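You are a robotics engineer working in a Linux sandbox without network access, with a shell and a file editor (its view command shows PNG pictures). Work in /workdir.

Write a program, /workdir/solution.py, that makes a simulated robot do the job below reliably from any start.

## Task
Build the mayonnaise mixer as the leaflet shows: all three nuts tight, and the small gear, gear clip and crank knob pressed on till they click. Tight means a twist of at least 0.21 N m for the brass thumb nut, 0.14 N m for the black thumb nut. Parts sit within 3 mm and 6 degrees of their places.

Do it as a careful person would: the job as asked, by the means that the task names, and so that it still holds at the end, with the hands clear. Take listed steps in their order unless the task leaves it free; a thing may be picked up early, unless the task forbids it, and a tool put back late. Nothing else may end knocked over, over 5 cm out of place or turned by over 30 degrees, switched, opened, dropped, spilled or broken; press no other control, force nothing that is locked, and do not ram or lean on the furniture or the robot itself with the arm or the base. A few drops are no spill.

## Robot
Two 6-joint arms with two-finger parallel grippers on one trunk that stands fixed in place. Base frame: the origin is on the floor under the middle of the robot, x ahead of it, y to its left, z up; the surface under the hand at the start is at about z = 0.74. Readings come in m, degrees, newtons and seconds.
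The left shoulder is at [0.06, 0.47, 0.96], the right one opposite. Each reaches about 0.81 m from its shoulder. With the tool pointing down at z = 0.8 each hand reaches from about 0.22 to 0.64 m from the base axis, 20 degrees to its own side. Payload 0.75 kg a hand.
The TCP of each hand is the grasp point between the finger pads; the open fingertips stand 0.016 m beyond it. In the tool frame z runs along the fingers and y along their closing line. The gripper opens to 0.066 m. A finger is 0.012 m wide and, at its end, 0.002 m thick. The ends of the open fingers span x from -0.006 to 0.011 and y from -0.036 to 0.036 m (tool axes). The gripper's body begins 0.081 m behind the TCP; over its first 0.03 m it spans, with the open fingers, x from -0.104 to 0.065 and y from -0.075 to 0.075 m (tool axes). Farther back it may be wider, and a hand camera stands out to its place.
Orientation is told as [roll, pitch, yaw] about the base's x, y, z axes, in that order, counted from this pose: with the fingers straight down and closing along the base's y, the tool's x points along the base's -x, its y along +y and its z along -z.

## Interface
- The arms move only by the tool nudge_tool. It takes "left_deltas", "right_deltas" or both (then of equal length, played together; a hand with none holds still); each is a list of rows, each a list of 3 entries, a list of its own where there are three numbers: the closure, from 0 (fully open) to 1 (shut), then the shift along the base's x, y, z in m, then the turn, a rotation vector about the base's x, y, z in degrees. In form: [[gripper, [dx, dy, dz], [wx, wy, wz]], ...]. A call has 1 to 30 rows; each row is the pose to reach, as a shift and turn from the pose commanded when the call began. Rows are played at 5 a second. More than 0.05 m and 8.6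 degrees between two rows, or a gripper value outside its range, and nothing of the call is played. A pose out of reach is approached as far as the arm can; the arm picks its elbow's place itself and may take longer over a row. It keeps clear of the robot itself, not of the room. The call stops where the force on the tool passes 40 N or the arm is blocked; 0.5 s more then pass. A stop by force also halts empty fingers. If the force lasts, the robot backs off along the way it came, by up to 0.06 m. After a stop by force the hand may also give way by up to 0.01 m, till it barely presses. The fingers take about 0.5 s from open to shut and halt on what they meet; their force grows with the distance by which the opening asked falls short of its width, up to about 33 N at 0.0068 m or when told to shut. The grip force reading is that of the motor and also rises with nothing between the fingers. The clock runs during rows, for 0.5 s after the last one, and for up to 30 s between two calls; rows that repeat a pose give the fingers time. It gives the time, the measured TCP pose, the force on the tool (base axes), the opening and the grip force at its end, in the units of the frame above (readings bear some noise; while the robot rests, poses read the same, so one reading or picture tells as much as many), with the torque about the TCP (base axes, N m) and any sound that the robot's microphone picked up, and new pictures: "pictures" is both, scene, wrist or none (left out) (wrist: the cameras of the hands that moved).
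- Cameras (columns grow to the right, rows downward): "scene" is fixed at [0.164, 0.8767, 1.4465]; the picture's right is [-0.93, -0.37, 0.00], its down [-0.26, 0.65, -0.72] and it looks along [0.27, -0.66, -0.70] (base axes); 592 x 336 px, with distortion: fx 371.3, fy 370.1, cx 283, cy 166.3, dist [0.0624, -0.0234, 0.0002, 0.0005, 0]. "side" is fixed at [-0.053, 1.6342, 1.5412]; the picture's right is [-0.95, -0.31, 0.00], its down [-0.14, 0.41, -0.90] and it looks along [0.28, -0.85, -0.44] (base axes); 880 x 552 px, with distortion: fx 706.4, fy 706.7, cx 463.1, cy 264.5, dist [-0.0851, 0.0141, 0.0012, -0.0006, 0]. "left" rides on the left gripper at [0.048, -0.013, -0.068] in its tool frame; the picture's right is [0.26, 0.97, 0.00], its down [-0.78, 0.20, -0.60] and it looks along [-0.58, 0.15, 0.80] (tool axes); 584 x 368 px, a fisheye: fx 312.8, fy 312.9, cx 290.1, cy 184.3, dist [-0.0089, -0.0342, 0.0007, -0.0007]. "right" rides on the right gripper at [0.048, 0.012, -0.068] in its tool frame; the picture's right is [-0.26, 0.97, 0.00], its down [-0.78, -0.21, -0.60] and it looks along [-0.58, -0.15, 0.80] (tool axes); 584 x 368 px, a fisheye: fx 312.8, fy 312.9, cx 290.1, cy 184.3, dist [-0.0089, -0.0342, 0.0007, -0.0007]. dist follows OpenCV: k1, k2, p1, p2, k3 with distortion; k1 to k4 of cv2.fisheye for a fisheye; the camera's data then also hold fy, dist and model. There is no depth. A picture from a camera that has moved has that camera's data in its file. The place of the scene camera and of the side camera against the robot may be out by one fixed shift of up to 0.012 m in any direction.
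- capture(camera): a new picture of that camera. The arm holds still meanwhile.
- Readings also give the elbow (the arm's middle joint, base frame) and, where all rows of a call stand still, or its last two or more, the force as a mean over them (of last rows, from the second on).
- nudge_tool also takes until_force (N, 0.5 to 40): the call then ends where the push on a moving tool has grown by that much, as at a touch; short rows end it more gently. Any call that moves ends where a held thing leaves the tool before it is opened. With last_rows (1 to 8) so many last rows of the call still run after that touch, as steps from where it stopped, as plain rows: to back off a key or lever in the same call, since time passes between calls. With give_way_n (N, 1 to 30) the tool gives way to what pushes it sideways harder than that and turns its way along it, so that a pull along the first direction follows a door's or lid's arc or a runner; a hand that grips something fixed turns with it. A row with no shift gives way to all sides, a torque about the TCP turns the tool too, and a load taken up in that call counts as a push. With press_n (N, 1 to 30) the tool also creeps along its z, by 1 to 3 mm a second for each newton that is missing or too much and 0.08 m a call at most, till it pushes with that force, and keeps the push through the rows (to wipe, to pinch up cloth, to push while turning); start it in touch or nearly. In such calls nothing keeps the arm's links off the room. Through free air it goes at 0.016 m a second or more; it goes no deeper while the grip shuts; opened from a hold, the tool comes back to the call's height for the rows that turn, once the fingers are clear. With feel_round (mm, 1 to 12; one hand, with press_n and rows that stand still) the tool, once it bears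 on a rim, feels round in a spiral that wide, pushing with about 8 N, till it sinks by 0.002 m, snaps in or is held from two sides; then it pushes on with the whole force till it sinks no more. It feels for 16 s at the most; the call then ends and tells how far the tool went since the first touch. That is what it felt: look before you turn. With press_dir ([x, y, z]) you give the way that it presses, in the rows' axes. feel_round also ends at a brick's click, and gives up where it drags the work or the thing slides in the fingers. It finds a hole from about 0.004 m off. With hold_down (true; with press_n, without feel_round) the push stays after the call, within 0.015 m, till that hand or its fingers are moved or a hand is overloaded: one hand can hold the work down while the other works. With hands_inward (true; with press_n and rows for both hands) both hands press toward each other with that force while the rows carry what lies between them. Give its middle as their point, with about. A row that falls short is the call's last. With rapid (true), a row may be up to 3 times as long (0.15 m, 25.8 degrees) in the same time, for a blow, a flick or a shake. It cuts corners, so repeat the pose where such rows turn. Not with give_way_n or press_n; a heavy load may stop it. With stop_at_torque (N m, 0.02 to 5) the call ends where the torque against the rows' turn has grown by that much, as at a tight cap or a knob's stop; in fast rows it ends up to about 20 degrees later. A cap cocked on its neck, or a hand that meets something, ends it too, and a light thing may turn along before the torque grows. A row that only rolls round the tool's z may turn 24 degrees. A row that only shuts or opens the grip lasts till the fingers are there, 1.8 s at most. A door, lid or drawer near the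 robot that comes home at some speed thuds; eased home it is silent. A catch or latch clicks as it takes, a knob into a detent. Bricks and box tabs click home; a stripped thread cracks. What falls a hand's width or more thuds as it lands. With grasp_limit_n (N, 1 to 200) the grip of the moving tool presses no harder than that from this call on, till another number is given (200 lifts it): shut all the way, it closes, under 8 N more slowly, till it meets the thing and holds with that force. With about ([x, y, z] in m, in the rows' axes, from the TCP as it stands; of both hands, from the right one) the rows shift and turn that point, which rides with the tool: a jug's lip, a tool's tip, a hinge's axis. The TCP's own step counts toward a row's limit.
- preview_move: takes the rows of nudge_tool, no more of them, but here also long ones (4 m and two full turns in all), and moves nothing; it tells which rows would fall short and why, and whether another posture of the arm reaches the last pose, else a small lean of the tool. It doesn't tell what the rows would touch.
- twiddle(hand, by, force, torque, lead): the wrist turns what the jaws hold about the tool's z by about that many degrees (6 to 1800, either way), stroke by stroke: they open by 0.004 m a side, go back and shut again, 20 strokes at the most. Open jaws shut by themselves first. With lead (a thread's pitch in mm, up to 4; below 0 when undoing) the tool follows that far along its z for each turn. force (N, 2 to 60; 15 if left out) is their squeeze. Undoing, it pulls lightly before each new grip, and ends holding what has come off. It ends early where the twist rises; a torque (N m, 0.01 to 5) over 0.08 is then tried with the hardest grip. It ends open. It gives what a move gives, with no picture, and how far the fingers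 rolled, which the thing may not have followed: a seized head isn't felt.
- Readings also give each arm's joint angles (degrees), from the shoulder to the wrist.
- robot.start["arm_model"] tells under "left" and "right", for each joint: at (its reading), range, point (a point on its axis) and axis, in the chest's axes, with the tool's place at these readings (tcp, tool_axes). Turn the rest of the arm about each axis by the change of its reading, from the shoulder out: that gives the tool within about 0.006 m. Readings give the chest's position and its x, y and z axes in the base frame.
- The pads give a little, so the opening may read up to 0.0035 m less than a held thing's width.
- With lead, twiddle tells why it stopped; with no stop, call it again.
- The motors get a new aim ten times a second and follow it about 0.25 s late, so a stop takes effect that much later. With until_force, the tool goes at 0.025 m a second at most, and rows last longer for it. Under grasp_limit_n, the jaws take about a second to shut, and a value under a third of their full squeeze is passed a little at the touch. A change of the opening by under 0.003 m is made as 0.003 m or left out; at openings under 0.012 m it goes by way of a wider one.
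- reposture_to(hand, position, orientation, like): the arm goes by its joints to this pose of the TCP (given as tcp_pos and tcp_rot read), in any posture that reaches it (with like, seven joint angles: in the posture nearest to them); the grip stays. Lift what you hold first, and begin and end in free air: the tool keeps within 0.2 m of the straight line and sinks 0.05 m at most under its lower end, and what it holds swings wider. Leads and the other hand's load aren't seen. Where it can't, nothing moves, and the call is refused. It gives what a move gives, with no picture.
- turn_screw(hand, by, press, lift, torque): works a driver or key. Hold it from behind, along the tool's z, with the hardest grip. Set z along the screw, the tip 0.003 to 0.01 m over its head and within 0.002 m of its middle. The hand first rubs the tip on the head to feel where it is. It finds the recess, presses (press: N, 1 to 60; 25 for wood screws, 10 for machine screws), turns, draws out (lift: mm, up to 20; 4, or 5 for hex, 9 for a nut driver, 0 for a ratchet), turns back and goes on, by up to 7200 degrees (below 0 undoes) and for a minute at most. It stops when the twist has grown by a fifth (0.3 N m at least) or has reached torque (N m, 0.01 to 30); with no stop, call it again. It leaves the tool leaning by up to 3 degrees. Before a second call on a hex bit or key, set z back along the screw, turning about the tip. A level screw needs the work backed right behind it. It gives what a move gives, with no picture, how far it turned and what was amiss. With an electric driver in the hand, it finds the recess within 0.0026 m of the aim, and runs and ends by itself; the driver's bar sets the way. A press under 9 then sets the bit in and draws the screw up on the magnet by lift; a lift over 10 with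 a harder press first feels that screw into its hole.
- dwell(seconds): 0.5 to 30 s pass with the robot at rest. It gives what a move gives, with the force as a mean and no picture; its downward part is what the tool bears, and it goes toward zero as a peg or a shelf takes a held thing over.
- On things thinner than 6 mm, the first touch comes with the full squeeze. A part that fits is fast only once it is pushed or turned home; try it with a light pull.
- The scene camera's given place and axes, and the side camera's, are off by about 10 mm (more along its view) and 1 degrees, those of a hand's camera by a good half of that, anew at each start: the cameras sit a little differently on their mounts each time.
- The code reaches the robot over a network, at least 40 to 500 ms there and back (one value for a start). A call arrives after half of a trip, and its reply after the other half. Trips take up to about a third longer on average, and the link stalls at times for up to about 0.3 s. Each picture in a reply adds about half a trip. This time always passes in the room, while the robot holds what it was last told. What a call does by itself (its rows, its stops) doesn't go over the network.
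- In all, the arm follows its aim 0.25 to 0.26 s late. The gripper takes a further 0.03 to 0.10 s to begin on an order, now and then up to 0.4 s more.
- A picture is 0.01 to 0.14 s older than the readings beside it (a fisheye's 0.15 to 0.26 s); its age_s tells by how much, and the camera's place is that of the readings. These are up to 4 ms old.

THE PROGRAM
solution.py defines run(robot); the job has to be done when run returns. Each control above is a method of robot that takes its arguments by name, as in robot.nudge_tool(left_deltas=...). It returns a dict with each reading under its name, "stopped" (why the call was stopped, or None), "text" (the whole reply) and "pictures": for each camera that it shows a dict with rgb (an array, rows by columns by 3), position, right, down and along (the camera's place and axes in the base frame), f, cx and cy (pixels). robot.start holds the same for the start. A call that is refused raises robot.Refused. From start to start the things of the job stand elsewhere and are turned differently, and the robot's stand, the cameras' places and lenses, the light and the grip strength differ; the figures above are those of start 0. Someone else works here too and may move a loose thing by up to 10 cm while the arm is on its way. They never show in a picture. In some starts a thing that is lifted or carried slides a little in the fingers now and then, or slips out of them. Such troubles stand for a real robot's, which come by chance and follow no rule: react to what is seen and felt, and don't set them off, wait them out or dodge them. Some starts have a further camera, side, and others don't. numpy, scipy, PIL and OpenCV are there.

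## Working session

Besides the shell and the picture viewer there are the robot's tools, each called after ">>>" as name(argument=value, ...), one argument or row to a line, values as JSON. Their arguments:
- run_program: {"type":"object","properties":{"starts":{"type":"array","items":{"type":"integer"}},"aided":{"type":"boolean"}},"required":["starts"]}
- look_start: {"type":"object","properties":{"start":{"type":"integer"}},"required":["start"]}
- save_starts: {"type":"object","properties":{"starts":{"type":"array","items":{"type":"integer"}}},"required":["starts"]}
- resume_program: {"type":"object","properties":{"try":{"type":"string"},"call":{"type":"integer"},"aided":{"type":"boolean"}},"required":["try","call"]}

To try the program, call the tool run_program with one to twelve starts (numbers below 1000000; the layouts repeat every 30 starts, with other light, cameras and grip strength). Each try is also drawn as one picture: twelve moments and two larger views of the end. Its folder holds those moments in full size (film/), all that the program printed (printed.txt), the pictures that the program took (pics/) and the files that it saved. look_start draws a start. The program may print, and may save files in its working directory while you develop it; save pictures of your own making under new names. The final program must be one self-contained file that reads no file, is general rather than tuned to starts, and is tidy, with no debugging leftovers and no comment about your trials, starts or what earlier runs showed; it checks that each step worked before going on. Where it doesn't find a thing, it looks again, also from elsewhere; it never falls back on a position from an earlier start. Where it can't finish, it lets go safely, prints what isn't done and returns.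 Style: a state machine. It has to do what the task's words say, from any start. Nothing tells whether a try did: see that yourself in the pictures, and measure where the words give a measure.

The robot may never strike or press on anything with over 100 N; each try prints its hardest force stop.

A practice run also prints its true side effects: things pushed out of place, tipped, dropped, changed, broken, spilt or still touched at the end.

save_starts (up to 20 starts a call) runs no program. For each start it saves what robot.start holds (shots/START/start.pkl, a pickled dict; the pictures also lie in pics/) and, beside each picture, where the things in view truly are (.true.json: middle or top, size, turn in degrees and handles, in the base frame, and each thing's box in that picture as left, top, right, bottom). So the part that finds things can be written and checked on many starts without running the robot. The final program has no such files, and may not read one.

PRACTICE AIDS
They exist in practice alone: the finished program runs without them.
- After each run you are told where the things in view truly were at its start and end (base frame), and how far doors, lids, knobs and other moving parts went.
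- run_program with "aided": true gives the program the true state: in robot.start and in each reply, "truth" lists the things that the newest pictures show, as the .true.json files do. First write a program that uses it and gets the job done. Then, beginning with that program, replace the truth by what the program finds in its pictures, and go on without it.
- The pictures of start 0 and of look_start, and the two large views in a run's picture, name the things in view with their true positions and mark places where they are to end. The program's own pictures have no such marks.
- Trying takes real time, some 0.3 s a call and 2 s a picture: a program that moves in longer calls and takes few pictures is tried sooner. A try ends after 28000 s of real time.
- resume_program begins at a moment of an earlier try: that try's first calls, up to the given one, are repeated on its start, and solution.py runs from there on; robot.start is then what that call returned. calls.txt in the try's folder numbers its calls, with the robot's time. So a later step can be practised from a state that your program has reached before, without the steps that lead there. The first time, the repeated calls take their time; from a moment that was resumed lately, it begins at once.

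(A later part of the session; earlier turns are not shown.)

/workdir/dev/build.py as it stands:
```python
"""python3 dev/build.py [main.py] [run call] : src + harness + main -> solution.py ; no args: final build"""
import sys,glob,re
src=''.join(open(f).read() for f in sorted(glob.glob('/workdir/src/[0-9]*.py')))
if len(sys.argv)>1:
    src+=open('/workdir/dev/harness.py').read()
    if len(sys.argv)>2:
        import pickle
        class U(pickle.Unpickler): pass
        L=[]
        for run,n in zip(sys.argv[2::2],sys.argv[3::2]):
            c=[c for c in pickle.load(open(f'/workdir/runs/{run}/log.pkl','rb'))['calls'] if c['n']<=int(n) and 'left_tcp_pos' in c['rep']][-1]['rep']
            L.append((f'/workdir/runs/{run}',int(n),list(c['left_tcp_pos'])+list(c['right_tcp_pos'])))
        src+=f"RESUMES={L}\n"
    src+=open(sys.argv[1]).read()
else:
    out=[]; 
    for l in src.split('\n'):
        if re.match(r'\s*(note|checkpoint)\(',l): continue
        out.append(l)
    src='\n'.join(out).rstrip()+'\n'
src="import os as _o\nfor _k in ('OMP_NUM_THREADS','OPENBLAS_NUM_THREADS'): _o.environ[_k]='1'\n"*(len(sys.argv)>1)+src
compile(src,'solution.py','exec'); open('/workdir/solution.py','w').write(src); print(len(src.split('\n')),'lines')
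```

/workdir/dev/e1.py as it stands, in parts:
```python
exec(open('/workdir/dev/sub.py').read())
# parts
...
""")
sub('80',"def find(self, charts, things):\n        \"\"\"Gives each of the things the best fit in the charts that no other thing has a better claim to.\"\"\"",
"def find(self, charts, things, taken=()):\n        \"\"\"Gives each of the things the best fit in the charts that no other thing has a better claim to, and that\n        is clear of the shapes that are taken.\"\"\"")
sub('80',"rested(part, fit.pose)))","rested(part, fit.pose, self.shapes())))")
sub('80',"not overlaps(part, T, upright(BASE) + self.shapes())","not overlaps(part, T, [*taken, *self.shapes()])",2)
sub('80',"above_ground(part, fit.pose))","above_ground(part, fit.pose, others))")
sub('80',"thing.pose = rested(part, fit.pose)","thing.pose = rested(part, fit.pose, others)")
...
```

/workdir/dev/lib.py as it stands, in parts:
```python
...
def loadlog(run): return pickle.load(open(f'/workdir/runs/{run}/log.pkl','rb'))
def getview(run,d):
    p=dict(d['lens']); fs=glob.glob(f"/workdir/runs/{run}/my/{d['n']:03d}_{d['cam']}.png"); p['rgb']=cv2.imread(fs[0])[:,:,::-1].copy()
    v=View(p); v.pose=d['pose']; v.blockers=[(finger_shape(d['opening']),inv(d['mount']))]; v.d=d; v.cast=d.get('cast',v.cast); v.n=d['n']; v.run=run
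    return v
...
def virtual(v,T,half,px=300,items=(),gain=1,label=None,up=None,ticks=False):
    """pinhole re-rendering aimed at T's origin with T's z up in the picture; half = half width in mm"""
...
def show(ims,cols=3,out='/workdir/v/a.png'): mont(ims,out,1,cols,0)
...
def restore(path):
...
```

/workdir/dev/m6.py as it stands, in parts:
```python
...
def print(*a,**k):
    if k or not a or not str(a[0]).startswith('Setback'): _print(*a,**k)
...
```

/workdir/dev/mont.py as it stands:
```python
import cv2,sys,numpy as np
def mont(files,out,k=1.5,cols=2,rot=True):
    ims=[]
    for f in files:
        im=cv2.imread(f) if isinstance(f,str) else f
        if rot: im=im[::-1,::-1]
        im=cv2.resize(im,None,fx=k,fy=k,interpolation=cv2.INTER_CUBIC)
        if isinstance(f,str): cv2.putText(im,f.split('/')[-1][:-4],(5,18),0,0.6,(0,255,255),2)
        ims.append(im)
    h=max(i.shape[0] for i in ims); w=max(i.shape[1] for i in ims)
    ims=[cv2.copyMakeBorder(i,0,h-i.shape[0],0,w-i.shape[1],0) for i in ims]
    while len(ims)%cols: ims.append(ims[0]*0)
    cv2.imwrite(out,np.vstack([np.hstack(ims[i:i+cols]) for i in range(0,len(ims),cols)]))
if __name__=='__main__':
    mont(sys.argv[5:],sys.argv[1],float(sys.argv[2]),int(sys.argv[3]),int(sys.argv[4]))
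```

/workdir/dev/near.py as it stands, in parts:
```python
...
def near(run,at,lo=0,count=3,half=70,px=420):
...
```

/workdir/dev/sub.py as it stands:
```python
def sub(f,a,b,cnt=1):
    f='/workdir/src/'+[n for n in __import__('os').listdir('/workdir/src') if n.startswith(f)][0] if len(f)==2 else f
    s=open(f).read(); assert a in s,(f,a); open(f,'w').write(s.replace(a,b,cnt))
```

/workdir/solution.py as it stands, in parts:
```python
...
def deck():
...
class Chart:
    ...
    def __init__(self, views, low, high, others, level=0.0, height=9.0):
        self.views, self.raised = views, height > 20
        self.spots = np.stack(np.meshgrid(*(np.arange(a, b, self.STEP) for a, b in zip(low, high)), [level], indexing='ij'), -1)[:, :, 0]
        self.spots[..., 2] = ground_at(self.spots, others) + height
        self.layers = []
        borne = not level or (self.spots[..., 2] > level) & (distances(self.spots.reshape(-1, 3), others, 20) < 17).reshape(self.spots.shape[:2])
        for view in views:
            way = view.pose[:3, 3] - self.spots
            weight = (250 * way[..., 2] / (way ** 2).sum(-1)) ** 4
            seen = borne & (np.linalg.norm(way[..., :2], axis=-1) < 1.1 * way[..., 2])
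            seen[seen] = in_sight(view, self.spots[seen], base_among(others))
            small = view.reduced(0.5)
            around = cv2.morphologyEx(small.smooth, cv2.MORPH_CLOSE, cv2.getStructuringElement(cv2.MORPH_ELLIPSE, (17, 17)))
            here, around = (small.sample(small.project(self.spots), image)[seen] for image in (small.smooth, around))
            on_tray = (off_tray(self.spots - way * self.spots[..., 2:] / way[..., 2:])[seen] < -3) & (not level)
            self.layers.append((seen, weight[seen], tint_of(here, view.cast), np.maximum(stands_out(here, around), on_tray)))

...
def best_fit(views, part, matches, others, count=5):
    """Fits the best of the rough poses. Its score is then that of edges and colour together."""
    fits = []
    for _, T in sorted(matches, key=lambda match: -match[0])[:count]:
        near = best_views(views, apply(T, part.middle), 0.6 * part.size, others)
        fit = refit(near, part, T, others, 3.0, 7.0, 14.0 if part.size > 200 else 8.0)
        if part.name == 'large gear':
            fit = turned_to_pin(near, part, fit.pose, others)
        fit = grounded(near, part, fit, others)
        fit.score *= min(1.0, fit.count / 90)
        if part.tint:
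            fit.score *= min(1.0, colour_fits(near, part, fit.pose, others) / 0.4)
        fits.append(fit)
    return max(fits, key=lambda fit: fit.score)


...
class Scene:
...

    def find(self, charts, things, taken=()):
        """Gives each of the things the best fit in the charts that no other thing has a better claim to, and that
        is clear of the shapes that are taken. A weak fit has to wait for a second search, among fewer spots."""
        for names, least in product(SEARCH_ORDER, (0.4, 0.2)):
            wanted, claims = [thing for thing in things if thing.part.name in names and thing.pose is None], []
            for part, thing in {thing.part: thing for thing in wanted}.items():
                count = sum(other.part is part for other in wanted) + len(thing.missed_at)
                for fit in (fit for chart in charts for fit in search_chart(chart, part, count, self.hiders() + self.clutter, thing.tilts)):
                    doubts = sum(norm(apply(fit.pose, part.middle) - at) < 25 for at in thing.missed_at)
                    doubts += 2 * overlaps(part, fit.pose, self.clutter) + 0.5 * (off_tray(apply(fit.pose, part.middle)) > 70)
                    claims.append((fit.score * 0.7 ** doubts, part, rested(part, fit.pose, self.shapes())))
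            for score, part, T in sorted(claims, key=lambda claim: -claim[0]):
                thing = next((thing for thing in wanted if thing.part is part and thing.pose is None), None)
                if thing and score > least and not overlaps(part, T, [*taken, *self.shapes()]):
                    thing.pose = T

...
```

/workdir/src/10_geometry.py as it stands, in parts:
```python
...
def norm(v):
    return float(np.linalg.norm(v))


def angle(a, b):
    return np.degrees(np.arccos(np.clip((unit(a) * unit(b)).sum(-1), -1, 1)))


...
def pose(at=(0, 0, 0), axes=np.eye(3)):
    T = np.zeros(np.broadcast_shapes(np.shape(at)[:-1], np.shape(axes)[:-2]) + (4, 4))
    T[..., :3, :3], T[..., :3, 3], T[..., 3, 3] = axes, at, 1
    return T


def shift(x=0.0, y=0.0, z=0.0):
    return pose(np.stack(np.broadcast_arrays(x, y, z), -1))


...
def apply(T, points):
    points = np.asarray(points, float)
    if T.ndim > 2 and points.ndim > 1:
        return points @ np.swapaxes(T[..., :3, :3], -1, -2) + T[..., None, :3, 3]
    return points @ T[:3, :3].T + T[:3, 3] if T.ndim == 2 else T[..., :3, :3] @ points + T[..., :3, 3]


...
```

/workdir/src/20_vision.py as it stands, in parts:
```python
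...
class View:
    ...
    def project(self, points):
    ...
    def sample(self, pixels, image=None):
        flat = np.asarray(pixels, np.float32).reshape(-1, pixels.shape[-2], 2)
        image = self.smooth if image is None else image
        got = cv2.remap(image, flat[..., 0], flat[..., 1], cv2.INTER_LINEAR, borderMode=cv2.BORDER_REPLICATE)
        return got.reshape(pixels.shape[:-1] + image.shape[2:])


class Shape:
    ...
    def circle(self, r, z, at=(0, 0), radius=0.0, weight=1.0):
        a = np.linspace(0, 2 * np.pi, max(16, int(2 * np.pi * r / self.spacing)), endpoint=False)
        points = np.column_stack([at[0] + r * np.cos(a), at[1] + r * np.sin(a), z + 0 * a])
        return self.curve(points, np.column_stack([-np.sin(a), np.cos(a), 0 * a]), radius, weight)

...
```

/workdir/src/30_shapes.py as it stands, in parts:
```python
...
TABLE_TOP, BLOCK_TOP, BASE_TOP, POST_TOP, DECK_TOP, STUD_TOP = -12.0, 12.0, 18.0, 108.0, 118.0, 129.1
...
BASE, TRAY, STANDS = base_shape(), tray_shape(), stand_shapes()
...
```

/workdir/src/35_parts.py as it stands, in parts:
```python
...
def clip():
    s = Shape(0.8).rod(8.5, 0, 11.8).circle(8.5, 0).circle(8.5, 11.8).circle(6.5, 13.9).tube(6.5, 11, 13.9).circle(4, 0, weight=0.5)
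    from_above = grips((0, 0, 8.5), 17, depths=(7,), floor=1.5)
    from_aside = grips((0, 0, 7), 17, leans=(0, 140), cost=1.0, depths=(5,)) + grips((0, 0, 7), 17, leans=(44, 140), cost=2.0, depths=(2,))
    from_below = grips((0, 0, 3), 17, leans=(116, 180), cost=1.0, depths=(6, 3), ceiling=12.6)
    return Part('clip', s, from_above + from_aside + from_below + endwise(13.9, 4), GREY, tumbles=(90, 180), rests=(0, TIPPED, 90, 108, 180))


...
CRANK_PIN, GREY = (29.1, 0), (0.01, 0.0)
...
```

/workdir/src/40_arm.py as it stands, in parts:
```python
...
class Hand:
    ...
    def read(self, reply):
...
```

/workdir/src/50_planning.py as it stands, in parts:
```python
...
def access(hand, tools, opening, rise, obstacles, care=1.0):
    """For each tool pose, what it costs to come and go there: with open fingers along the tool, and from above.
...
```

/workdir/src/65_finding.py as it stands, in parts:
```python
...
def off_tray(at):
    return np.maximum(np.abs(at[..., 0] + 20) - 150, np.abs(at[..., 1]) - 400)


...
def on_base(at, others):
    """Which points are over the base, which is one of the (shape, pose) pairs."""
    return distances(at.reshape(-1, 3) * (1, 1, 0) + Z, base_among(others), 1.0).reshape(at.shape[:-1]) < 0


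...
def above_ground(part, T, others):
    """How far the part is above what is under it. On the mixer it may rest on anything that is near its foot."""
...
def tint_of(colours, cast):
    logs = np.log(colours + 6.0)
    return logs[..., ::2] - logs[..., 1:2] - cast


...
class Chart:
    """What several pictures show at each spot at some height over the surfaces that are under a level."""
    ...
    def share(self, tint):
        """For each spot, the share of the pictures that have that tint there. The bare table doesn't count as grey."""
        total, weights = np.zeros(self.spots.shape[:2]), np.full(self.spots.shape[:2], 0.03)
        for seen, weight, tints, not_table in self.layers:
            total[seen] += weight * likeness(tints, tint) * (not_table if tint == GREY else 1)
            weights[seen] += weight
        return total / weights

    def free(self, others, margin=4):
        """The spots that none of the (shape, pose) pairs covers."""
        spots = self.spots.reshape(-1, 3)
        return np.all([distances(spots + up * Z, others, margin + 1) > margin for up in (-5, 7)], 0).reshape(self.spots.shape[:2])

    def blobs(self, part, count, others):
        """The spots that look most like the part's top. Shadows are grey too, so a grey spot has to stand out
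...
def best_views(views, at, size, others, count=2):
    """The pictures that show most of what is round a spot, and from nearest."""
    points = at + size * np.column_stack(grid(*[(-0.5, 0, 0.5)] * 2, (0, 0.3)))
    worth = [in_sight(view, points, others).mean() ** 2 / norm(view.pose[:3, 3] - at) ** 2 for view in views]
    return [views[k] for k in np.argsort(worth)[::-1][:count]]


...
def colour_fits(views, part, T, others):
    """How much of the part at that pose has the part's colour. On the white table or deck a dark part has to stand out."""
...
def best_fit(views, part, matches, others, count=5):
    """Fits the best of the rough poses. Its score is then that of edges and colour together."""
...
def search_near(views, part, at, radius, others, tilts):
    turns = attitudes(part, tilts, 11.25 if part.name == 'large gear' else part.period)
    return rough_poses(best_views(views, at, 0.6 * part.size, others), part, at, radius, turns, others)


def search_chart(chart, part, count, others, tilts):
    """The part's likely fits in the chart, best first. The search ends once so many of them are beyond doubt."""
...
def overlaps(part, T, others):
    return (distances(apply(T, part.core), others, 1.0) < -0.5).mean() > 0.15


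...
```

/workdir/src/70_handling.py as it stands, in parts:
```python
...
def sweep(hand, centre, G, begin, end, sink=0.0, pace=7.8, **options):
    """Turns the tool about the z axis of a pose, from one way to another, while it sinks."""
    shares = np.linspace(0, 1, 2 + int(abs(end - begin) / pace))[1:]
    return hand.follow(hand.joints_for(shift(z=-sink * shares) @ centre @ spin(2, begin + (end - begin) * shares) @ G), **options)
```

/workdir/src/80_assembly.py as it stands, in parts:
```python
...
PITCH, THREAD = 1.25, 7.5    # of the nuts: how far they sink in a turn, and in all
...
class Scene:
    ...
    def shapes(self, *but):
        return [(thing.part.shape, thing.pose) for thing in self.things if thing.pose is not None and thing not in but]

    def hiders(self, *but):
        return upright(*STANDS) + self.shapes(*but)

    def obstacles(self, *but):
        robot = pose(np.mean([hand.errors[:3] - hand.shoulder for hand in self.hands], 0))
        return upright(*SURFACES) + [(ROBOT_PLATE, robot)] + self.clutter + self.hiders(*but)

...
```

```bash
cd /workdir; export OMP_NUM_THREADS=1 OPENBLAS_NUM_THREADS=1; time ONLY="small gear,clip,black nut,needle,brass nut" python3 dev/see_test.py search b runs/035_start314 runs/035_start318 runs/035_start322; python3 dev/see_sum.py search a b
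```

```text
== a 101 cpu 1394
   brass nut Counter({'R': 18})
   small gear Counter({'w': 9, 'R': 8})
   black nut Counter({'w': 20, 'R': 10, '-': 1})
   needle Counter({'w': 13, 'R': 10, '-': 1})
   clip Counter({'w': 6, 'R': 5})
== b 101 cpu 1118
   brass nut Counter({'R': 18})
   small gear Counter({'R': 12, 'w': 5})
   black nut Counter({'R': 14, 'w': 14, '-': 3})
   needle Counter({'w': 14, 'R': 8, '-': 2})
   clip Counter({'w': 6, 'R': 5})
300 441 black nut w w v 27 true [-104 -121    7] 180 got [-108 -397   15] 127
301 383 black nut w w v 4 true [-124 -417    2] 90 got [-108 -403    7] 101
302 212 small gear w R v 4 true [ 96 -31  30] 115 got [ 95 -32  30] 124
302 225 small gear w w v 27 true [ 96 -31  30] 115 got [ 176 -156    6] 85
302 259 small gear w R v 4 true [ 96 -31  30] 115 got [ 95 -32  31] 114
302 404 black nut w w v 4 true [ 23  36 107] 0 got [ 93 -31  30] 47
302 414 black nut w w v 27 true [ 23  36 107] 0 got [ 174 -155    3] 112
302 446 black nut w w v 4 true [ 23  36 107] 0 got [ 186 -161    1] 86
303 200 small gear w w v 4 true [146 -45   0] 118 got [ 77  26 130] 126
303 222 small gear w R v 27 true [146 -45   0] 118 got [145 -49   3] 97
303 537 needle w w v 4 true [91 26 48] 180 got [91  2 23] 87
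303 546 needle R w v 27 true [91 26 48] 180 got [110  17  36] 113
303 579 needle R w v 4 true [91 26 48] 180 got [132 -35  18] 5
304 408 black nut w R v 4 true [-117   82   14] 90 got [-117   81   15] 90
304 492 black nut w - v 4 true [296 333   2] 90 got None None
304 502 black nut w w v 27 true [296 333   2] 90 got [-162  357   11] 36
304 755 needle w w v 4 true [-55  26 147] 3 got [ 253 -213   18] 7
304 802 needle w w v 4 true [-142   43    6] 83 got [-122   37    6] 83
305 567 needle w R v 4 true [281 575  -6] 83 got [282 577  -6] 86
306 420 black nut w w v 4 true [ 157 -655 -745] 0 got [-71  79  31] 80
306 435 black nut w w v 27 true [ 157 -655 -745] 0 got [-171  277   12] 83
306 467 black nut w - v 4 true [ 157 -655 -745] 0 got None None
306 593 needle w - v 4 true [-29  27 147] 3 got None None
307 480 small gear w w v 4 true [ -3   8 130] 4 got [116 -32  34] 110
307 491 small gear w w v 27 true [ -3   8 130] 4 got [107  10  31] 123
307 699 black nut w w v 4 true [ 147 -151    2] 90 got [  0   2 128] 39
307 849 needle w w v 4 true [-68 328   6] 83 got [-47 303   6] 83
307 893 needle w w v 4 true [-87 235   6] 83 got [-68 212   6] 83
307 927 needle w w v 4 true [-47  54 149] 6 got [-46  18  28] 71
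307 936 needle w w v 27 true [186 377  -6] 83 got [206 350  -6] 82
309 655 needle - w v 4 true [-145  247    6] 83 got [-127  266   16] 109
314 335 small gear w R v 4 true [-20   3 130] 115 got [-19   4 130] 117
314 343 small gear w w v 27 true [-20   3 130] 115 got [-144  294   12] 128
314 412 clip w w v 4 true [-27 -22 125] 0 got [-70   7  28] 96
314 421 clip w w v 27 true [-27 -22 125] 0 got [-145  286   11] 169
314 474 clip w w v 4 true [-27 -22 125] 0 got [-154  195    9] 85
314 482 clip w w v 27 true [-27 -22 125] 0 got [  58 -100   28] 78
314 515 clip w w v 4 true [-27 -22 125] 0 got [-48   8 127] 96
314 523 clip w w v 27 true [-27 -22 125] 0 got [  59 -100   28] 109
314 641 black nut w R v 4 true [-179   64    1] 90 got [-178   65    1] 90
314 651 black nut w R v 27 true [-179   64    1] 90 got [-178   64    2] 92
314 683 black nut w w v 4 true [-179   64    1] 90 got [-23   1 128] 67
314 694 black nut w R v 27 true [-179   64    1] 90 got [-178   64    1] 91
314 727 black nut - - v 4 true [-179   64    1] 90 got None None
314 983 needle w - v 4 true [-32  27 148] 8 got None None
314 992 needle R w v 27 true [-145  174    6] 83 got [-208  236    5] 111
318 629 black nut w w v 4 true [-111  -60    7] 180 got [-88 -71   8] 176
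318 639 black nut w w v 27 true [-111  -60    7] 180 got [-89 -71   8] 179
318 686 black nut w w v 4 true [-122 -308    7] 0 got [-107 -317    9] 10
318 702 black nut w w v 27 true [-122 -308    7] 0 got [-107 -320    8] 0.0
318 885 needle w w v 4 true [-169   88    6] 83 got [-176   73    0] 94
318 893 needle w w v 27 true [-169   88    6] 83 got [-143   77    6] 82
318 956 needle w w v 4 true [-38 289   6] 83 got [ -6 274   6] 85
real	3m7.844s
user	3m59.275s
sys	0m1.348s
```

```bash
cd /workdir; export OMP_NUM_THREADS=1 OPENBLAS_NUM_THREADS=1; cat > dev/see_one.py <<'EOF'
"""see_one.py run:n:x,y,z ... : blobs and fits of one logged search"""
exec(open('/workdir/dev/lib.py').read())
VERBOSE=False
ims=[]
for a in sys.argv[1:]:
    s,n,at=a.split(':'); run=glob.glob(f'runs/03[5-9]_start{s}')[0][5:]; n=int(n); at=np.array(eval(at),float)
    log=loadlog(run); S=[int(l[1:].split()[0]) for l in open(f'runs/{run}/log.txt') if 'STATE ' in l]; m=min(k for k in S if k>n)
    job,_=restore(f'runs/{run}/ck/{n}.pkl'); sc=job.scene; th=job.thing; part=th.part; th.searches+=1
    vs=[getview(run,d) for d in {(d['n'],d['cam']):d for d in log['views']}.values() if n<d['n']<=m]
    others=sc.hiders()+sc.clutter; things=[p for p in others if p[0] not in STANDS]
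    if len(vs)<8: x,y,_=th.missed_at[-1]; low,high=(max(x-170,-203),y-170),(x+170,y+170)
    else: low,high=(-203,-680),(340,760)
    ch=Chart(vs,low,high,sc.shapes()) if at[2]<100 else Chart(vs,(-130,-160),(150,160),sc.shapes(),DECK_TOP)
    B=ch.blobs(part,30,things); d=np.linalg.norm((B-at)[:,:2],axis=1)
    print(a,part.name,'missed',[m.round() for m in th.missed_at],'blobs',len(B),'rank',d.argmin() if len(B) else None,'dist',d.min().round() if len(B) else None)
    fit=best_fit(vs,part,search_near(vs,part,at,12,others,th.tilts),others); near=best_views(vs,at,.6*part.size,others)
    print('   at truth: score %.2f count %d colour %.2f'%(fit.score,fit.count,colour_fits(near,part,fit.pose,others)),apply(fit.pose,part.middle).round(),round(angle(fit.pose[:3,2],Z)),'overlap',overlaps(part,fit.pose,sc.shapes()))
    fits=search_chart(ch,part,1,others,th.tilts)[:2]
    for f in fits: print('   best: %.2f count %d'%(f.score,f.count),apply(f.pose,part.middle).round(),round(angle(f.pose[:3,2],Z)),round(above_ground(part,f.pose,others),1))
    for f in [fit]+(fits+[fit])[:1]:
        c=apply(f.pose,part.middle); near=best_views(vs,c,.6*part.size,others)
        ims+=[virtual(near[0],pose(c),45,230,label=f'{s}:{n}'),virtual(near[0],pose(c),45,230,[(part.shape,f.pose)]),virtual(near[-1],pose(c),45,230,[(part.shape,f.pose)])]
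show(ims,6)
EOF
sed -n 43,63p dev/lib.py; python3 dev/see_one.py 300:441:-104,-121,7 314:992:-145,174,6 309:655:-87,268,6 303:200:146,-45,0 307:699:147,-151,2 314:421:-27,-22,125
```

```text
def virtual(v,T,half,px=300,items=(),gain=1,label=None,up=None,ticks=False):
    """pinhole re-rendering aimed at T's origin with T's z up in the picture; half = half width in mm"""
    eye=v.pose[:3,3]; c=T[:3,3]; a=unit(c-eye); up=T[:3,2] if up is None else up
    r=unit(np.cross(a,up)); d=np.cross(a,r); g=(np.arange(px)+.5)/px*2*half-half
    P=c+g[None,:,None]*r+g[:,None,None]*d; uv=v.project(P).astype(np.float32)
    im=cv2.remap(np.ascontiguousarray(v.rgb[:,:,::-1]),uv[...,0],uv[...,1],cv2.INTER_CUBIC)
    if gain!=1: im=(255*(im/255.)**(1/gain)).astype(np.uint8)
    def pix(W):
        W=W-eye; W=W*(norm(c-eye)/(W@a))[:,None]; return (np.column_stack([W@r,W@d])+half)/(2*half)*px-.5
    cols=[(255,0,255),(0,255,0),(0,255,255),(255,255,0),(0,0,255)]
    for j,(s,S) in enumerate(items):
        i,Q,_,n=seen_edges(v,s,S)
        for u in pix(apply(S,Q)): cv2.circle(im,tuple(np.round(u*16).astype(int)),int(0.7*16),cols[j%5],-1,cv2.LINE_AA,4)
    if ticks:
        zs=np.arange(-60,121,5.)
        for z,u in zip(zs,pix(c+zs[:,None]*up)):
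            cv2.line(im,(0,int(u[1])),(10 if z%10==0 else 5,int(u[1])),(0,255,255))
            if z%10==0: cv2.putText(im,f'{z:.0f}',(12,int(u[1])+4),0,0.35,(0,255,255),1)
        for x,u in zip(zs,pix(c+zs[:,None]*r)): cv2.line(im,(int(u[0]),px),(int(u[0]),px-(16 if x==0 else 10 if x%10==0 else 5)),(0,255,255))
    if label is not None: cv2.putText(im,str(label),(40,14),0,0.45,(0,255,255),1)
    return im
300:441:-104,-121,7 black nut missed [array([-92., -41., 216.]), array([ -85., -114.,    0.])] blobs 7 rank 2 dist 89.0
   at truth: score 0.67 count 443 colour 0.84 [-101. -122.    6.] 177 overlap False
   best: 0.37 count 392 [-108. -395.   14.] 127 3.1
   best: 0.32 count 55 [ 216. -172.    0.] 76 -1.6
314:992:-145,174,6 needle missed [array([-120.,  -69.,   50.]), array([-171.,   57.,   15.])] blobs 8 rank 0 dist 20.0
   at truth: score 0.39 count 452 colour 0.78 [-157.  191.    9.] 81 overlap False
   best: 0.58 count 85 [-227.  235.   -2.] 111 -0.0
   best: 0.42 count 460 [-154.  192.    8.] 83 -0.1
309:655:-87,268,6 needle missed [array([-140.,  270.,    8.])] blobs 3 rank 0 dist 54.0
   at truth: score 0.07 count 330 colour 0.07 [-98. 280.   7.] 95 overlap False
   best: 0.29 count 397 [-145.  259.   10.] 109 0.2
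   best: 0.12 count 258 [-169.  385.   14.] 92 5.9
303:200:146,-45,0 small gear missed [array([ 20., -89., 170.])] blobs 8 rank 1 dist 9.0
   at truth: score 0.45 count 211 colour 0.86 [136. -55.  11.] 74 overlap False
   best: 0.37 count 284 [140. -46.   4.] 38 -1.8
   best: 0.15 count 298 [-73.  71.  33.] 97 0.0
307:699:147,-151,2 black nut missed [array([ 96.,   3., 157.])] blobs 10 rank 9 dist 89.0
   at truth: score 0.28 count 395 colour 0.57 [ 159. -169.    1.] 100 overlap False
   best: 0.17 count 296 [60. -7. 32.] 83 0.0
   best: 0.00 count 322 [34. 97. 30.] 81 0.0
314:421:-27,-22,125 clip missed [array([-26., -23., 186.]), array([114.,   6., 130.])] blobs 3 rank 1 dist 8.0
   at truth: score 0.48 count 243 colour 0.35 [-26. -22. 124.] 179 overlap False
   best: 0.48 count 243 [-26. -22. 124.] 179 0.0
   best: 0.08 count 193 [128.  27.   9.] 83 0.1
```

View /workdir/v/a.png

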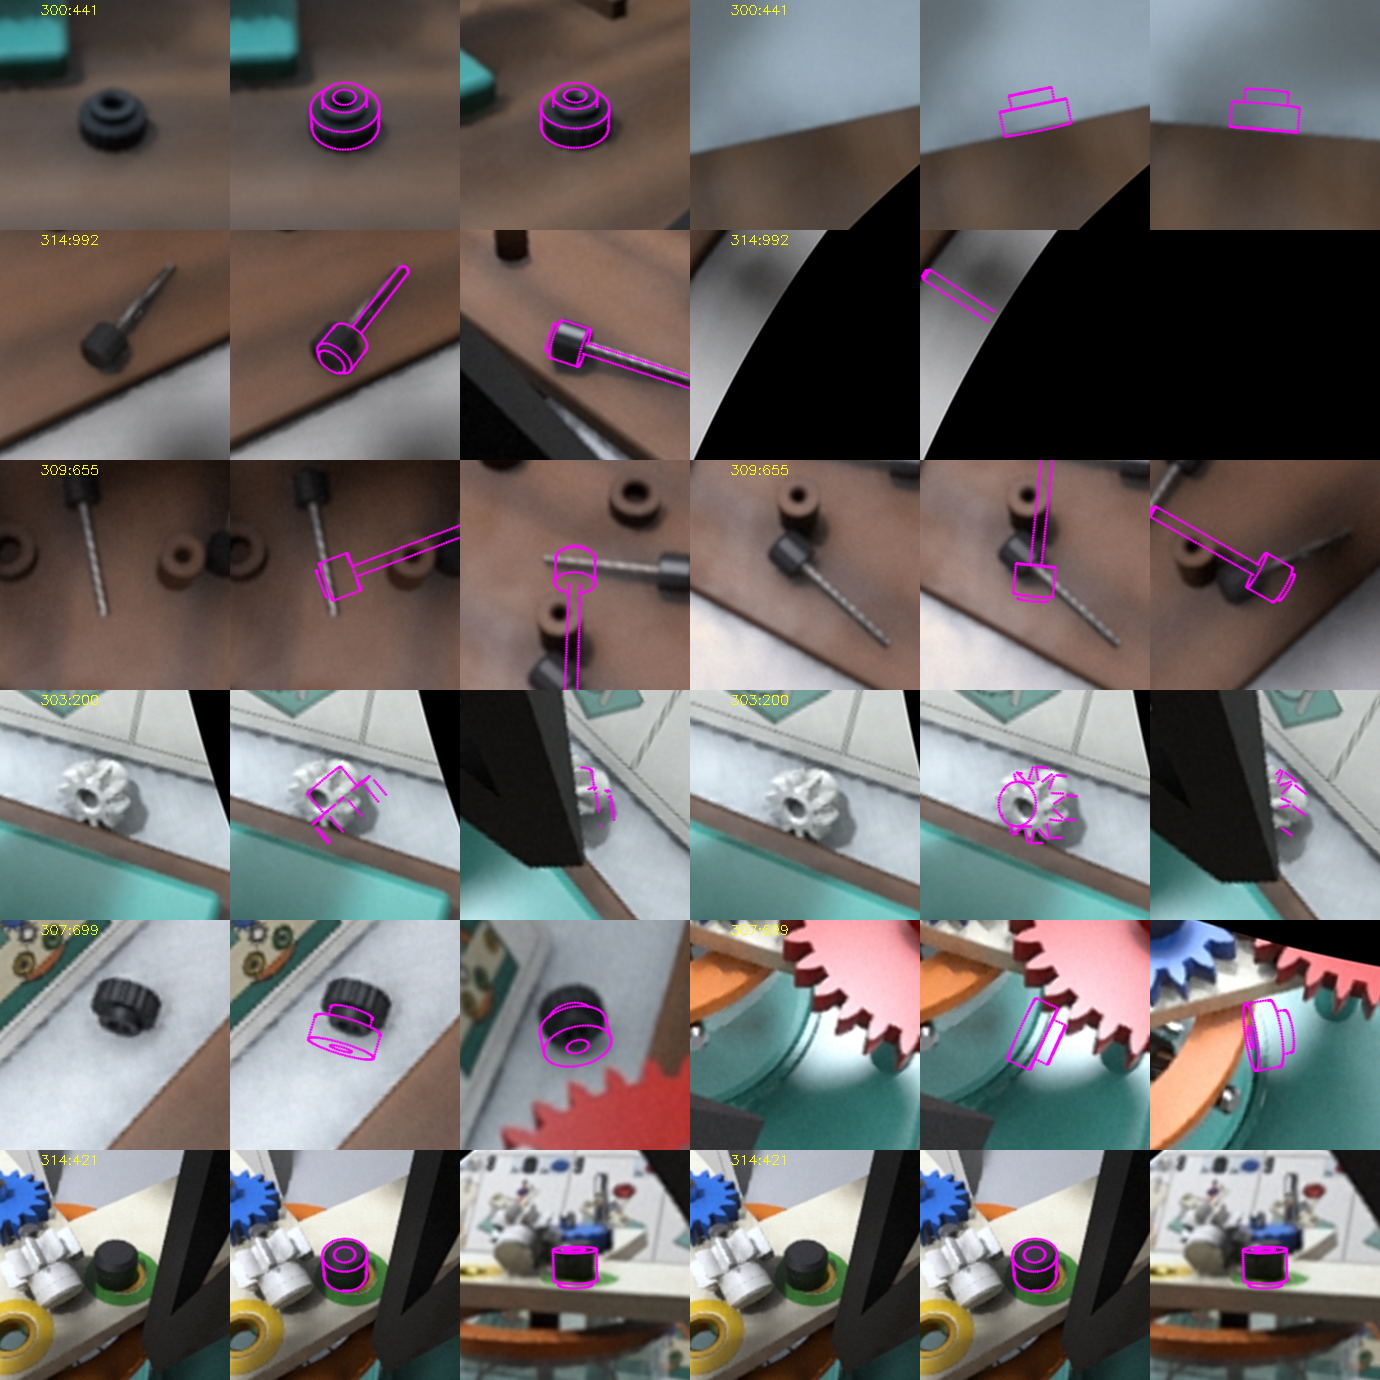

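```bash
cd /workdir; export OMP_NUM_THREADS=1 OPENBLAS_NUM_THREADS=1; cat > /tmp/d1.py <<'EOF'
exec(open('/workdir/dev/lib.py').read())
run='035_start300'; n=441
log=loadlog(run); S=[int(l[1:].split()[0]) for l in open(f'runs/{run}/log.txt') if 'STATE ' in l]; m=min(k for k in S if k>n)
job,_=restore(f'runs/{run}/ck/{n}.pkl'); sc=job.scene; th=job.thing; part=th.part
vs=[getview(run,d) for d in {(d['n'],d['cam']):d for d in log['views']}.values() if n<d['n']<=m]
ch=Chart(vs,(-203,-680),(340,760),sc.shapes()); sh=ch.share(GREY); fr=ch.free(sc.shapes()+sc.clutter)
i,j=int((-101+203)/2.5),int((-122+680)/2.5)
print((sh[i-9:i+10:1,j-9:j+10:1]*10).astype(int)); print(fr[i,j])
at=np.array([-101,-122,9.])
for v in best_views(vs,at,20,(),4): 
    print(v.cast, [ (v.sample(v.project(at+d)[None,None])[0,0].round(), tint_of(v.sample(v.project(at+d)[None,None])[0,0],v.cast)) for d in (np.array([0,9,0]),np.array([0,25,0]))])
cv2.imwrite('v/a.png',cv2.resize((np.clip(sh*fr,0,1)*255).astype(np.uint8),None,fx=3,fy=3))
EOF
python3 /tmp/d1.py
```

```text
[[0 0 0 0 0 0 0 0 0 0 0 0 0 0 0 0 0 0 0]
 [0 0 0 0 0 0 0 0 0 0 0 0 0 0 0 0 0 0 0]
 [0 0 0 0 0 0 0 0 0 0 0 0 0 0 0 0 0 0 0]
 [0 0 0 0 0 0 0 0 1 2 3 2 1 0 0 0 0 0 0]
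 [0 0 0 0 0 0 0 0 0 0 0 0 0 0 0 0 0 0 0]
 [0 0 0 0 0 0 0 0 0 0 0 0 0 0 0 0 0 0 0]
 [0 0 0 0 0 0 0 0 0 0 0 0 0 0 0 0 0 0 0]
 [0 0 0 0 0 0 0 0 0 0 0 0 0 0 0 0 0 0 0]
 [0 0 0 0 0 0 0 0 0 0 0 0 0 0 0 0 0 0 0]
 [0 0 0 0 0 0 0 0 0 0 0 0 0 0 0 0 0 0 0]
 [0 0 0 0 0 0 0 0 0 0 0 0 0 0 0 0 0 0 0]
 [0 0 0 0 0 0 0 0 0 0 0 0 0 0 0 0 0 0 0]
 [0 0 0 0 0 0 0 0 0 0 0 0 0 0 0 0 0 0 0]
 [0 0 0 0 0 0 0 0 0 0 0 0 0 0 0 0 0 0 0]
 [0 0 0 0 0 0 0 0 0 0 1 0 0 0 0 0 0 0 0]
 [0 0 0 0 0 0 0 0 0 0 0 0 0 0 0 0 0 0 0]
 [0 0 0 0 0 0 0 0 0 0 0 0 0 0 0 0 0 0 0]
 [0 0 0 0 0 0 0 0 0 0 0 0 0 0 0 0 0 0 0]
 [0 0 0 0 0 0 0 0 0 0 0 0 0 0 0 0 0 0 0]]
True
[-0.11  0.08] [(array([45., 52., 58.], dtype=float32), array([-0.01,  0.04])), (array([86., 77., 73.], dtype=float32), array([ 0.22, -0.13]))]
[-0.08  0.05] [(array([46., 51., 57.], dtype=float32), array([-0.01,  0.05])), (array([91., 77., 69.], dtype=float32), array([ 0.23, -0.15]))]
[-0.08  0.05] [(array([41., 45., 50.], dtype=float32), array([-0.01,  0.03])), (array([27., 26., 28.], dtype=float32), array([0.11, 0.01]))]
[-0.08  0.05] [(array([32., 35., 39.], dtype=float32), array([0.01, 0.05])), (array([19., 18., 18.], dtype=float32), array([ 0.1 , -0.05]))]
```

```bash
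cd /workdir; export OMP_NUM_THREADS=1 OPENBLAS_NUM_THREADS=1; cat >> /tmp/d1.py <<'EOF'
ims=[]
for v,(seen,w,t,nt) in zip(vs,ch.layers):
    if seen[i,j]:
        k=seen.ravel()[:i*seen.shape[1]+j].sum(); print(v.pose[:3,3].round(),w[k].round(2),t[k],nt[k]); ims.append(virtual(v,pose(at),60,230))
show(ims,6)
EOF
python3 /tmp/d1.py | tail -8
```

```text
 [0 0 0 0 0 0 0 0 0 0 0 0 0 0 0 0 0 0 0]
 [0 0 0 0 0 0 0 0 0 0 0 0 0 0 0 0 0 0 0]
 [0 0 0 0 0 0 0 0 0 0 0 0 0 0 0 0 0 0 0]]
True
[-0.11  0.08] [(array([45., 52., 58.], dtype=float32), array([-0.01,  0.04])), (array([86., 77., 73.], dtype=float32), array([ 0.22, -0.13]))]
[-0.08  0.05] [(array([46., 51., 57.], dtype=float32), array([-0.01,  0.05])), (array([91., 77., 69.], dtype=float32), array([ 0.23, -0.15]))]
[-0.08  0.05] [(array([41., 45., 50.], dtype=float32), array([-0.01,  0.03])), (array([27., 26., 28.], dtype=float32), array([0.11, 0.01]))]
[-0.08  0.05] [(array([32., 35., 39.], dtype=float32), array([0.01, 0.05])), (array([19., 18., 18.], dtype=float32), array([ 0.1 , -0.05]))]Traceback (most recent call last):
  File "/tmp/d1.py", line 17, in <module>
    show(ims,6)
    ~~~~^^^^^^^
  File "<string>", line 64, in show
  File "/workdir/dev/mont.py", line 10, in mont
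    h=max(i.shape[0] for i in ims); w=max(i.shape[1] for i in ims)
ValueError: max() iterable argument is empty
```

```bash
cd /workdir; export OMP_NUM_THREADS=1 OPENBLAS_NUM_THREADS=1; cat > /tmp/d2.py <<'EOF'
exec(open('/workdir/dev/lib.py').read())
ims=[]
for s,n in ((300,441),(302,414),(304,502),(306,435),(314,651),(318,639)):
    run=f'035_start{s}'
    log=loadlog(run); S=[int(l[1:].split()[0]) for l in open(f'runs/{run}/log.txt') if 'STATE ' in l]; m=min(k for k in S if k>n)
    job,_=restore(f'runs/{run}/ck/{n}.pkl'); sc=job.scene
    vs=[getview(run,d) for d in {(d['n'],d['cam']):d for d in log['views']}.values() if n<d['n']<=m]
    ch=Chart(vs,(-203,-680),(340,760),sc.shapes()); W=np.zeros(ch.spots.shape[:2])
    for seen,w,t,nt in ch.layers: W[seen]+=w
    im=np.dstack([W/(W+.03)*255]*3).astype(np.uint8); im[np.abs(off_tray(ch.spots))<2]=(0,0,255); im[on_base(ch.spots,sc.shapes()),0]=0
    for v in vs: cv2.circle(im,(int((v.pose[1,3]+680)/2.5),int((v.pose[0,3]+203)/2.5)),3,(255,0,0),-1)
    ims.append(np.ascontiguousarray(im[::-1,::-1]))
show(ims,2)
EOF
python3 /tmp/d2.py
```

```text
(no output)
```

View /workdir/v/a.png

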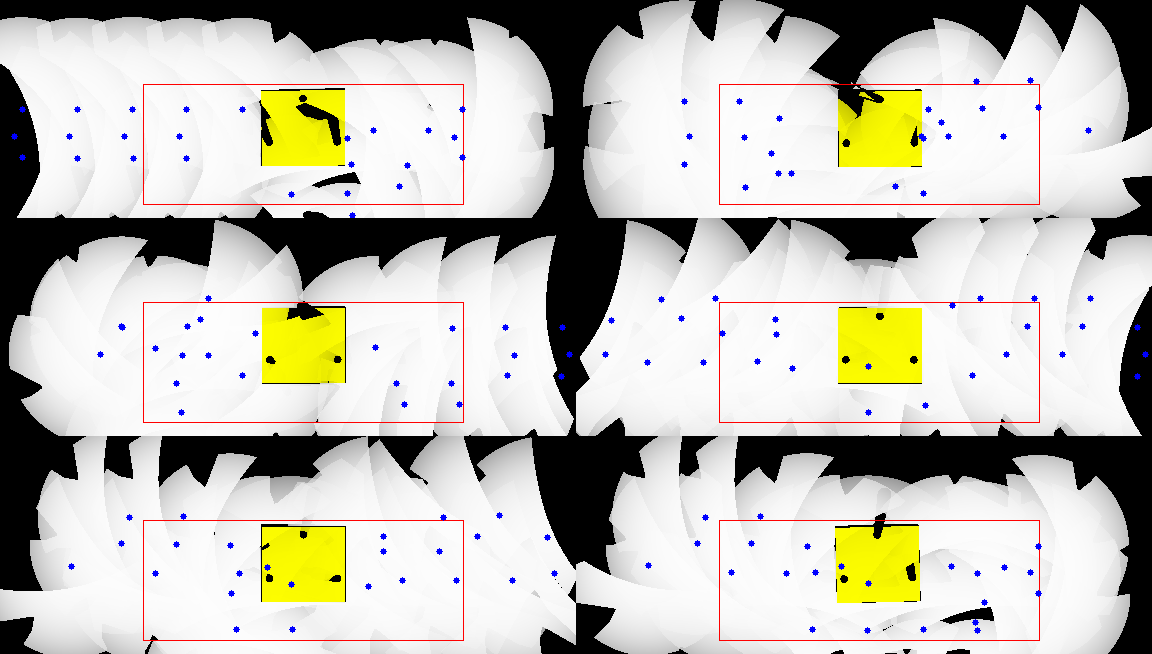

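```bash
cd /workdir; export OMP_NUM_THREADS=1 OPENBLAS_NUM_THREADS=1; cat > /tmp/e5.py <<'EOF'
exec(open('/workdir/dev/sub.py').read())
sub('65','< 1.1 * way[..., 2])','< 1.4 * way[..., 2])')
sub('65','fit.count / 90)\n        if part.tint','fit.count / 160)\n        if part.tint')
sub('80','''    def find(self, charts, things, taken=()):
        """Gives each of the things the best fit in the charts that no other thing has a better claim to, and that
        is clear of the shapes that are taken. A weak fit has to wait for a second search, among fewer spots."""
''','''    def find(self, charts, things):
        """Gives each of the things the best fit in the charts that no other thing has a better claim to. A weak fit
        has to wait for a second search, among fewer spots. The deck's coloured rings may deceive, as the clutter does."""
        decoys = self.clutter + [(cup.part.shape, cup.place) for cup in self.things if 'dripper' in cup.part.name and self.deck.placed]
''')
sub('80','doubts += 2 * overlaps(part, fit.pose, self.clutter) + ','doubts += 2 * overlaps(part, fit.pose, decoys) + ')
sub('80','not overlaps(part, T, [*taken, *self.shapes()])','not overlaps(part, T, self.shapes())',2)
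EOF
python3 /tmp/e5.py; python3 dev/build.py; python3 dev/lint.py; awk 'length>150 {print FILENAME": "FNR": "$0}' solution.py; cat dev/find_test.py | head -30; cat dev/check_test.py | head -30
```

```text
2462 lines
unread attrs set()
long [(694, 153), (2278, 151), (2348, 151)]
[]
solution.py: 694:     for y, low, high, weight in ((211, 3, 305, 0.5), (-211, 3, 305, 0.5), (120, 12, 276, 0.5), (39, 12, 276, 0.5), (-108, 17, 78, 4), (-177, 17, 78, 4)):
solution.py: 2278:         costs = np.array([access(hand, shift(z=3) @ tools, 3, 15, scene.obstacles()) + (angle(tools[:, :3, 2], -Z) / 35) ** 2 for hand in scene.hands])
solution.py: 2348:         reply = sweep(hand, centre, grip.pose, begin, begin - stroke, PITCH * stroke / 360, 2.0 if slow else 7.8, touching=True, stop_at_torque=torque)
"""find_test.py runs... : the survey's finding, offline, against the truth; saves runs/X/job.pkl"""
exec(open('/workdir/dev/lib.py').read())
claims=[]
def note(*a):
    if a[0]=='claim': claims.append(a)
for run in sys.argv[1:]:
    st=int(run.split('start')[1]); O=true_origin(st); log=loadlog(run); claims.clear(); t0=time.time()
    job=ck(run,'survey','') if int(run[:3])>23 else restore(sorted(glob.glob(f'runs/{run}/ck/*.pkl'),key=lambda f:int(os.path.basename(f)[:-4]))[0])[0]; scene=job.scene
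    vs=getviews(run,lambda d:d['tag']=='survey' or isinstance(d['tag'],tuple) and d['tag'][0]=='survey')
    for v in vs: v.hand=[h for h in scene.hands if h.name==v.d['cam']][0]; v.cast=v.hand.cast
    scene.things=kit(); scene.base,scene.deck=scene.named('base'),scene.named('deck'); scene.mixer_lost=False; job.pulls=0; scene.look_over=lambda *a: vs; scene.search=lambda *a: None; job.survey(); del scene.look_over, scene.search; out=[]
    for th in scene.things[1:]:
        if th.pose is None: out.append('MISSING '+th.part.name); continue
        c=apply(th.pose,(0,0,th.part.shape.skin[:,2].max()/2)); ts=[t for cl in log['calls'] for t in cl['rep'].get('truth',[]) if t['name']==TRUE.get(th.part.name,th.part.name)]
        t=min(ts,key=lambda t:norm(np.array(t['centre'])*1000-O-c)); d=norm(np.array(t['centre'])*1000-O-c); a=angle(th.pose[:3,2],Z)
        if th.part.name!='deck' and (d>7 or abs(a-t['tilt'])>12): out.append(f"{th.part.name} off {d:.0f} tilt {a:.0f}/{t['tilt']}")
    job.step=scene.things[0]
    with open(f'runs/{run}/job.pkl','wb') as f: _P(f).dump(job)
    print(st,f'{time.time()-t0:.0f}s','weak:',*[f'{c[1]} {c[2]:.2f}' for c in claims if c[4] and c[2]<0.47],'| false:',*[f'{c[1]} {c[2]:.2f}{c[3][:2].astype(int)}' for c in claims if not c[4] and c[2]>0.3],'|',*out,flush=True)
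exec(open('/workdir/dev/lib.py').read())
import re
VERBOSE=False
for run in sys.argv[1:]:
    log=loadlog(run); O=true_origin(int(run.split('start')[1])); txt=open(f'runs/{run}/log.txt').read()
    n0=int(re.search(r'\[(\d+) .*STATE survey',txt)[1]); hands={h.name:h for h in restore(f'runs/{run}/ck/{n0}.pkl')[0].scene.hands}
    for c in [int(m) for m in re.findall(r'\[(\d+) .*STATE check_part',txt)][:18]:
        job,_=restore(f'runs/{run}/ck/{c}.pkl'); th=job.thing; scene=job.scene
        ds=list({d['n']:d for d in log['views'] if d['n']>c}.values())[:2]; V=[getview(run,d) for d in ds]
        for v in V: h=hands[v.d['cam']]; v.pose=h.tool_at(v.d['reading']+h.errors[3:9])@h.mount
        tr=lambda name,at:min([np.array(t['centre'])*1000-O for t in [cl['rep']['truth'] for cl in log['calls'] if cl['n']<=ds[-1]['n'] and any(t['name']==name for t in cl['rep'].get('truth',[]))][-1] if t['name']==name],key=lambda p:norm(p-at))
        deck=scene.things[3]; oth=scene.shapes()
        fb=fit_shape(V,BASE,np.eye(4),[4,4,.7,.2,.2,1.5],8,oth)
        s=f"{th.part.name[:8]:8} {V[0].d['cam'][0]} base {fb.score:.2f} {fb.count:3} {twist(fb.pose,np.eye(4))[[0,1,2,5]].round(1)}"
        if deck.placed:
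            D=pose((0,0,108)); fd=fit_shape(V,deck.part.shape,D,[4,4,1.5,.2,.2,1.5],8,scene.shapes(deck))
            s+=f" deck {fd.score:.2f} {fd.count:3} {twist(fd.pose,D)[[0,1,2,5]].round(1)} true {(tr('mixer jar',0))[:2].round()}"
        print(s)
```

```bash
cd /workdir; export OMP_NUM_THREADS=1 OPENBLAS_NUM_THREADS=1; cat > /tmp/e6.py <<'EOF'
exec(open('/workdir/dev/sub.py').read())
sub('35','''    for y, low, high, weight in ((211, 3, 305, 0.5), (-211, 3, 305, 0.5), (120, 12, 276, 0.5), (39, 12, 276, 0.5), (-108, 17, 78, 4), (-177, 17, 78, 4)):''',
'''    for y, low, high, weight in ((211, 3, 305, 0.5), (-211, 3, 305, 0.5), (120, 12, 276, 0.5), (39, 12, 276, 0.5),
                                 (-108, 17, 78, 4), (-177, 17, 78, 4)):''')
sub('80','''        costs = np.array([access(hand, shift(z=3) @ tools, 3, 15, scene.obstacles()) + (angle(tools[:, :3, 2], -Z) / 35) ** 2 for hand in scene.hands])''',
'''        costs = (angle(tools[:, :3, 2], -Z) / 35) ** 2 + [access(hand, shift(z=3) @ tools, 3, 15, scene.obstacles()) for hand in scene.hands]''')
sub('80','''        reply = sweep(hand, centre, grip.pose, begin, begin - stroke, PITCH * stroke / 360, 2.0 if slow else 7.8, touching=True, stop_at_torque=torque)''',
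'''        reply = sweep(hand, centre, grip.pose, begin, begin - stroke, PITCH * stroke / 360, 2.0 if slow else 7.8,
                      touching=True, stop_at_torque=torque)''')
EOF
python3 /tmp/e6.py; (python3 dev/find_test.py $(cat v/runsA) > v/findA.txt 2>&1 &); timeout 570 python3 dev/find_test.py $(cat v/runsB) > v/findB.txt 2>&1; cat v/findA.txt v/findB.txt | cut -c1-220
```

```text
60 62s weak: | false: |
62 60s weak: | false: |
64 66s weak: needle 0.46 | false: clip 0.49[-157  355] | middle gear off 2 tilt 9/31
66 82s weak: needle 0.47 needle 0.45 | false: small gear 0.46[ 220 -172] |
38 80s weak: | false: |
70 99s weak: needle 0.37 | false: needle 0.33[134 144] needle 0.31[ 43 174] |
42 101s weak: needle 0.37 | false: |
91 63s weak: | false: small gear 0.47[ 220 -227] |
63 60s weak: | false: |
65 65s weak: | false: |
97 80s weak: | false: |
69 83s weak: | false: |
71 86s weak: | false: |
43 90s weak: needle 0.46 needle 0.43 | false: |
```

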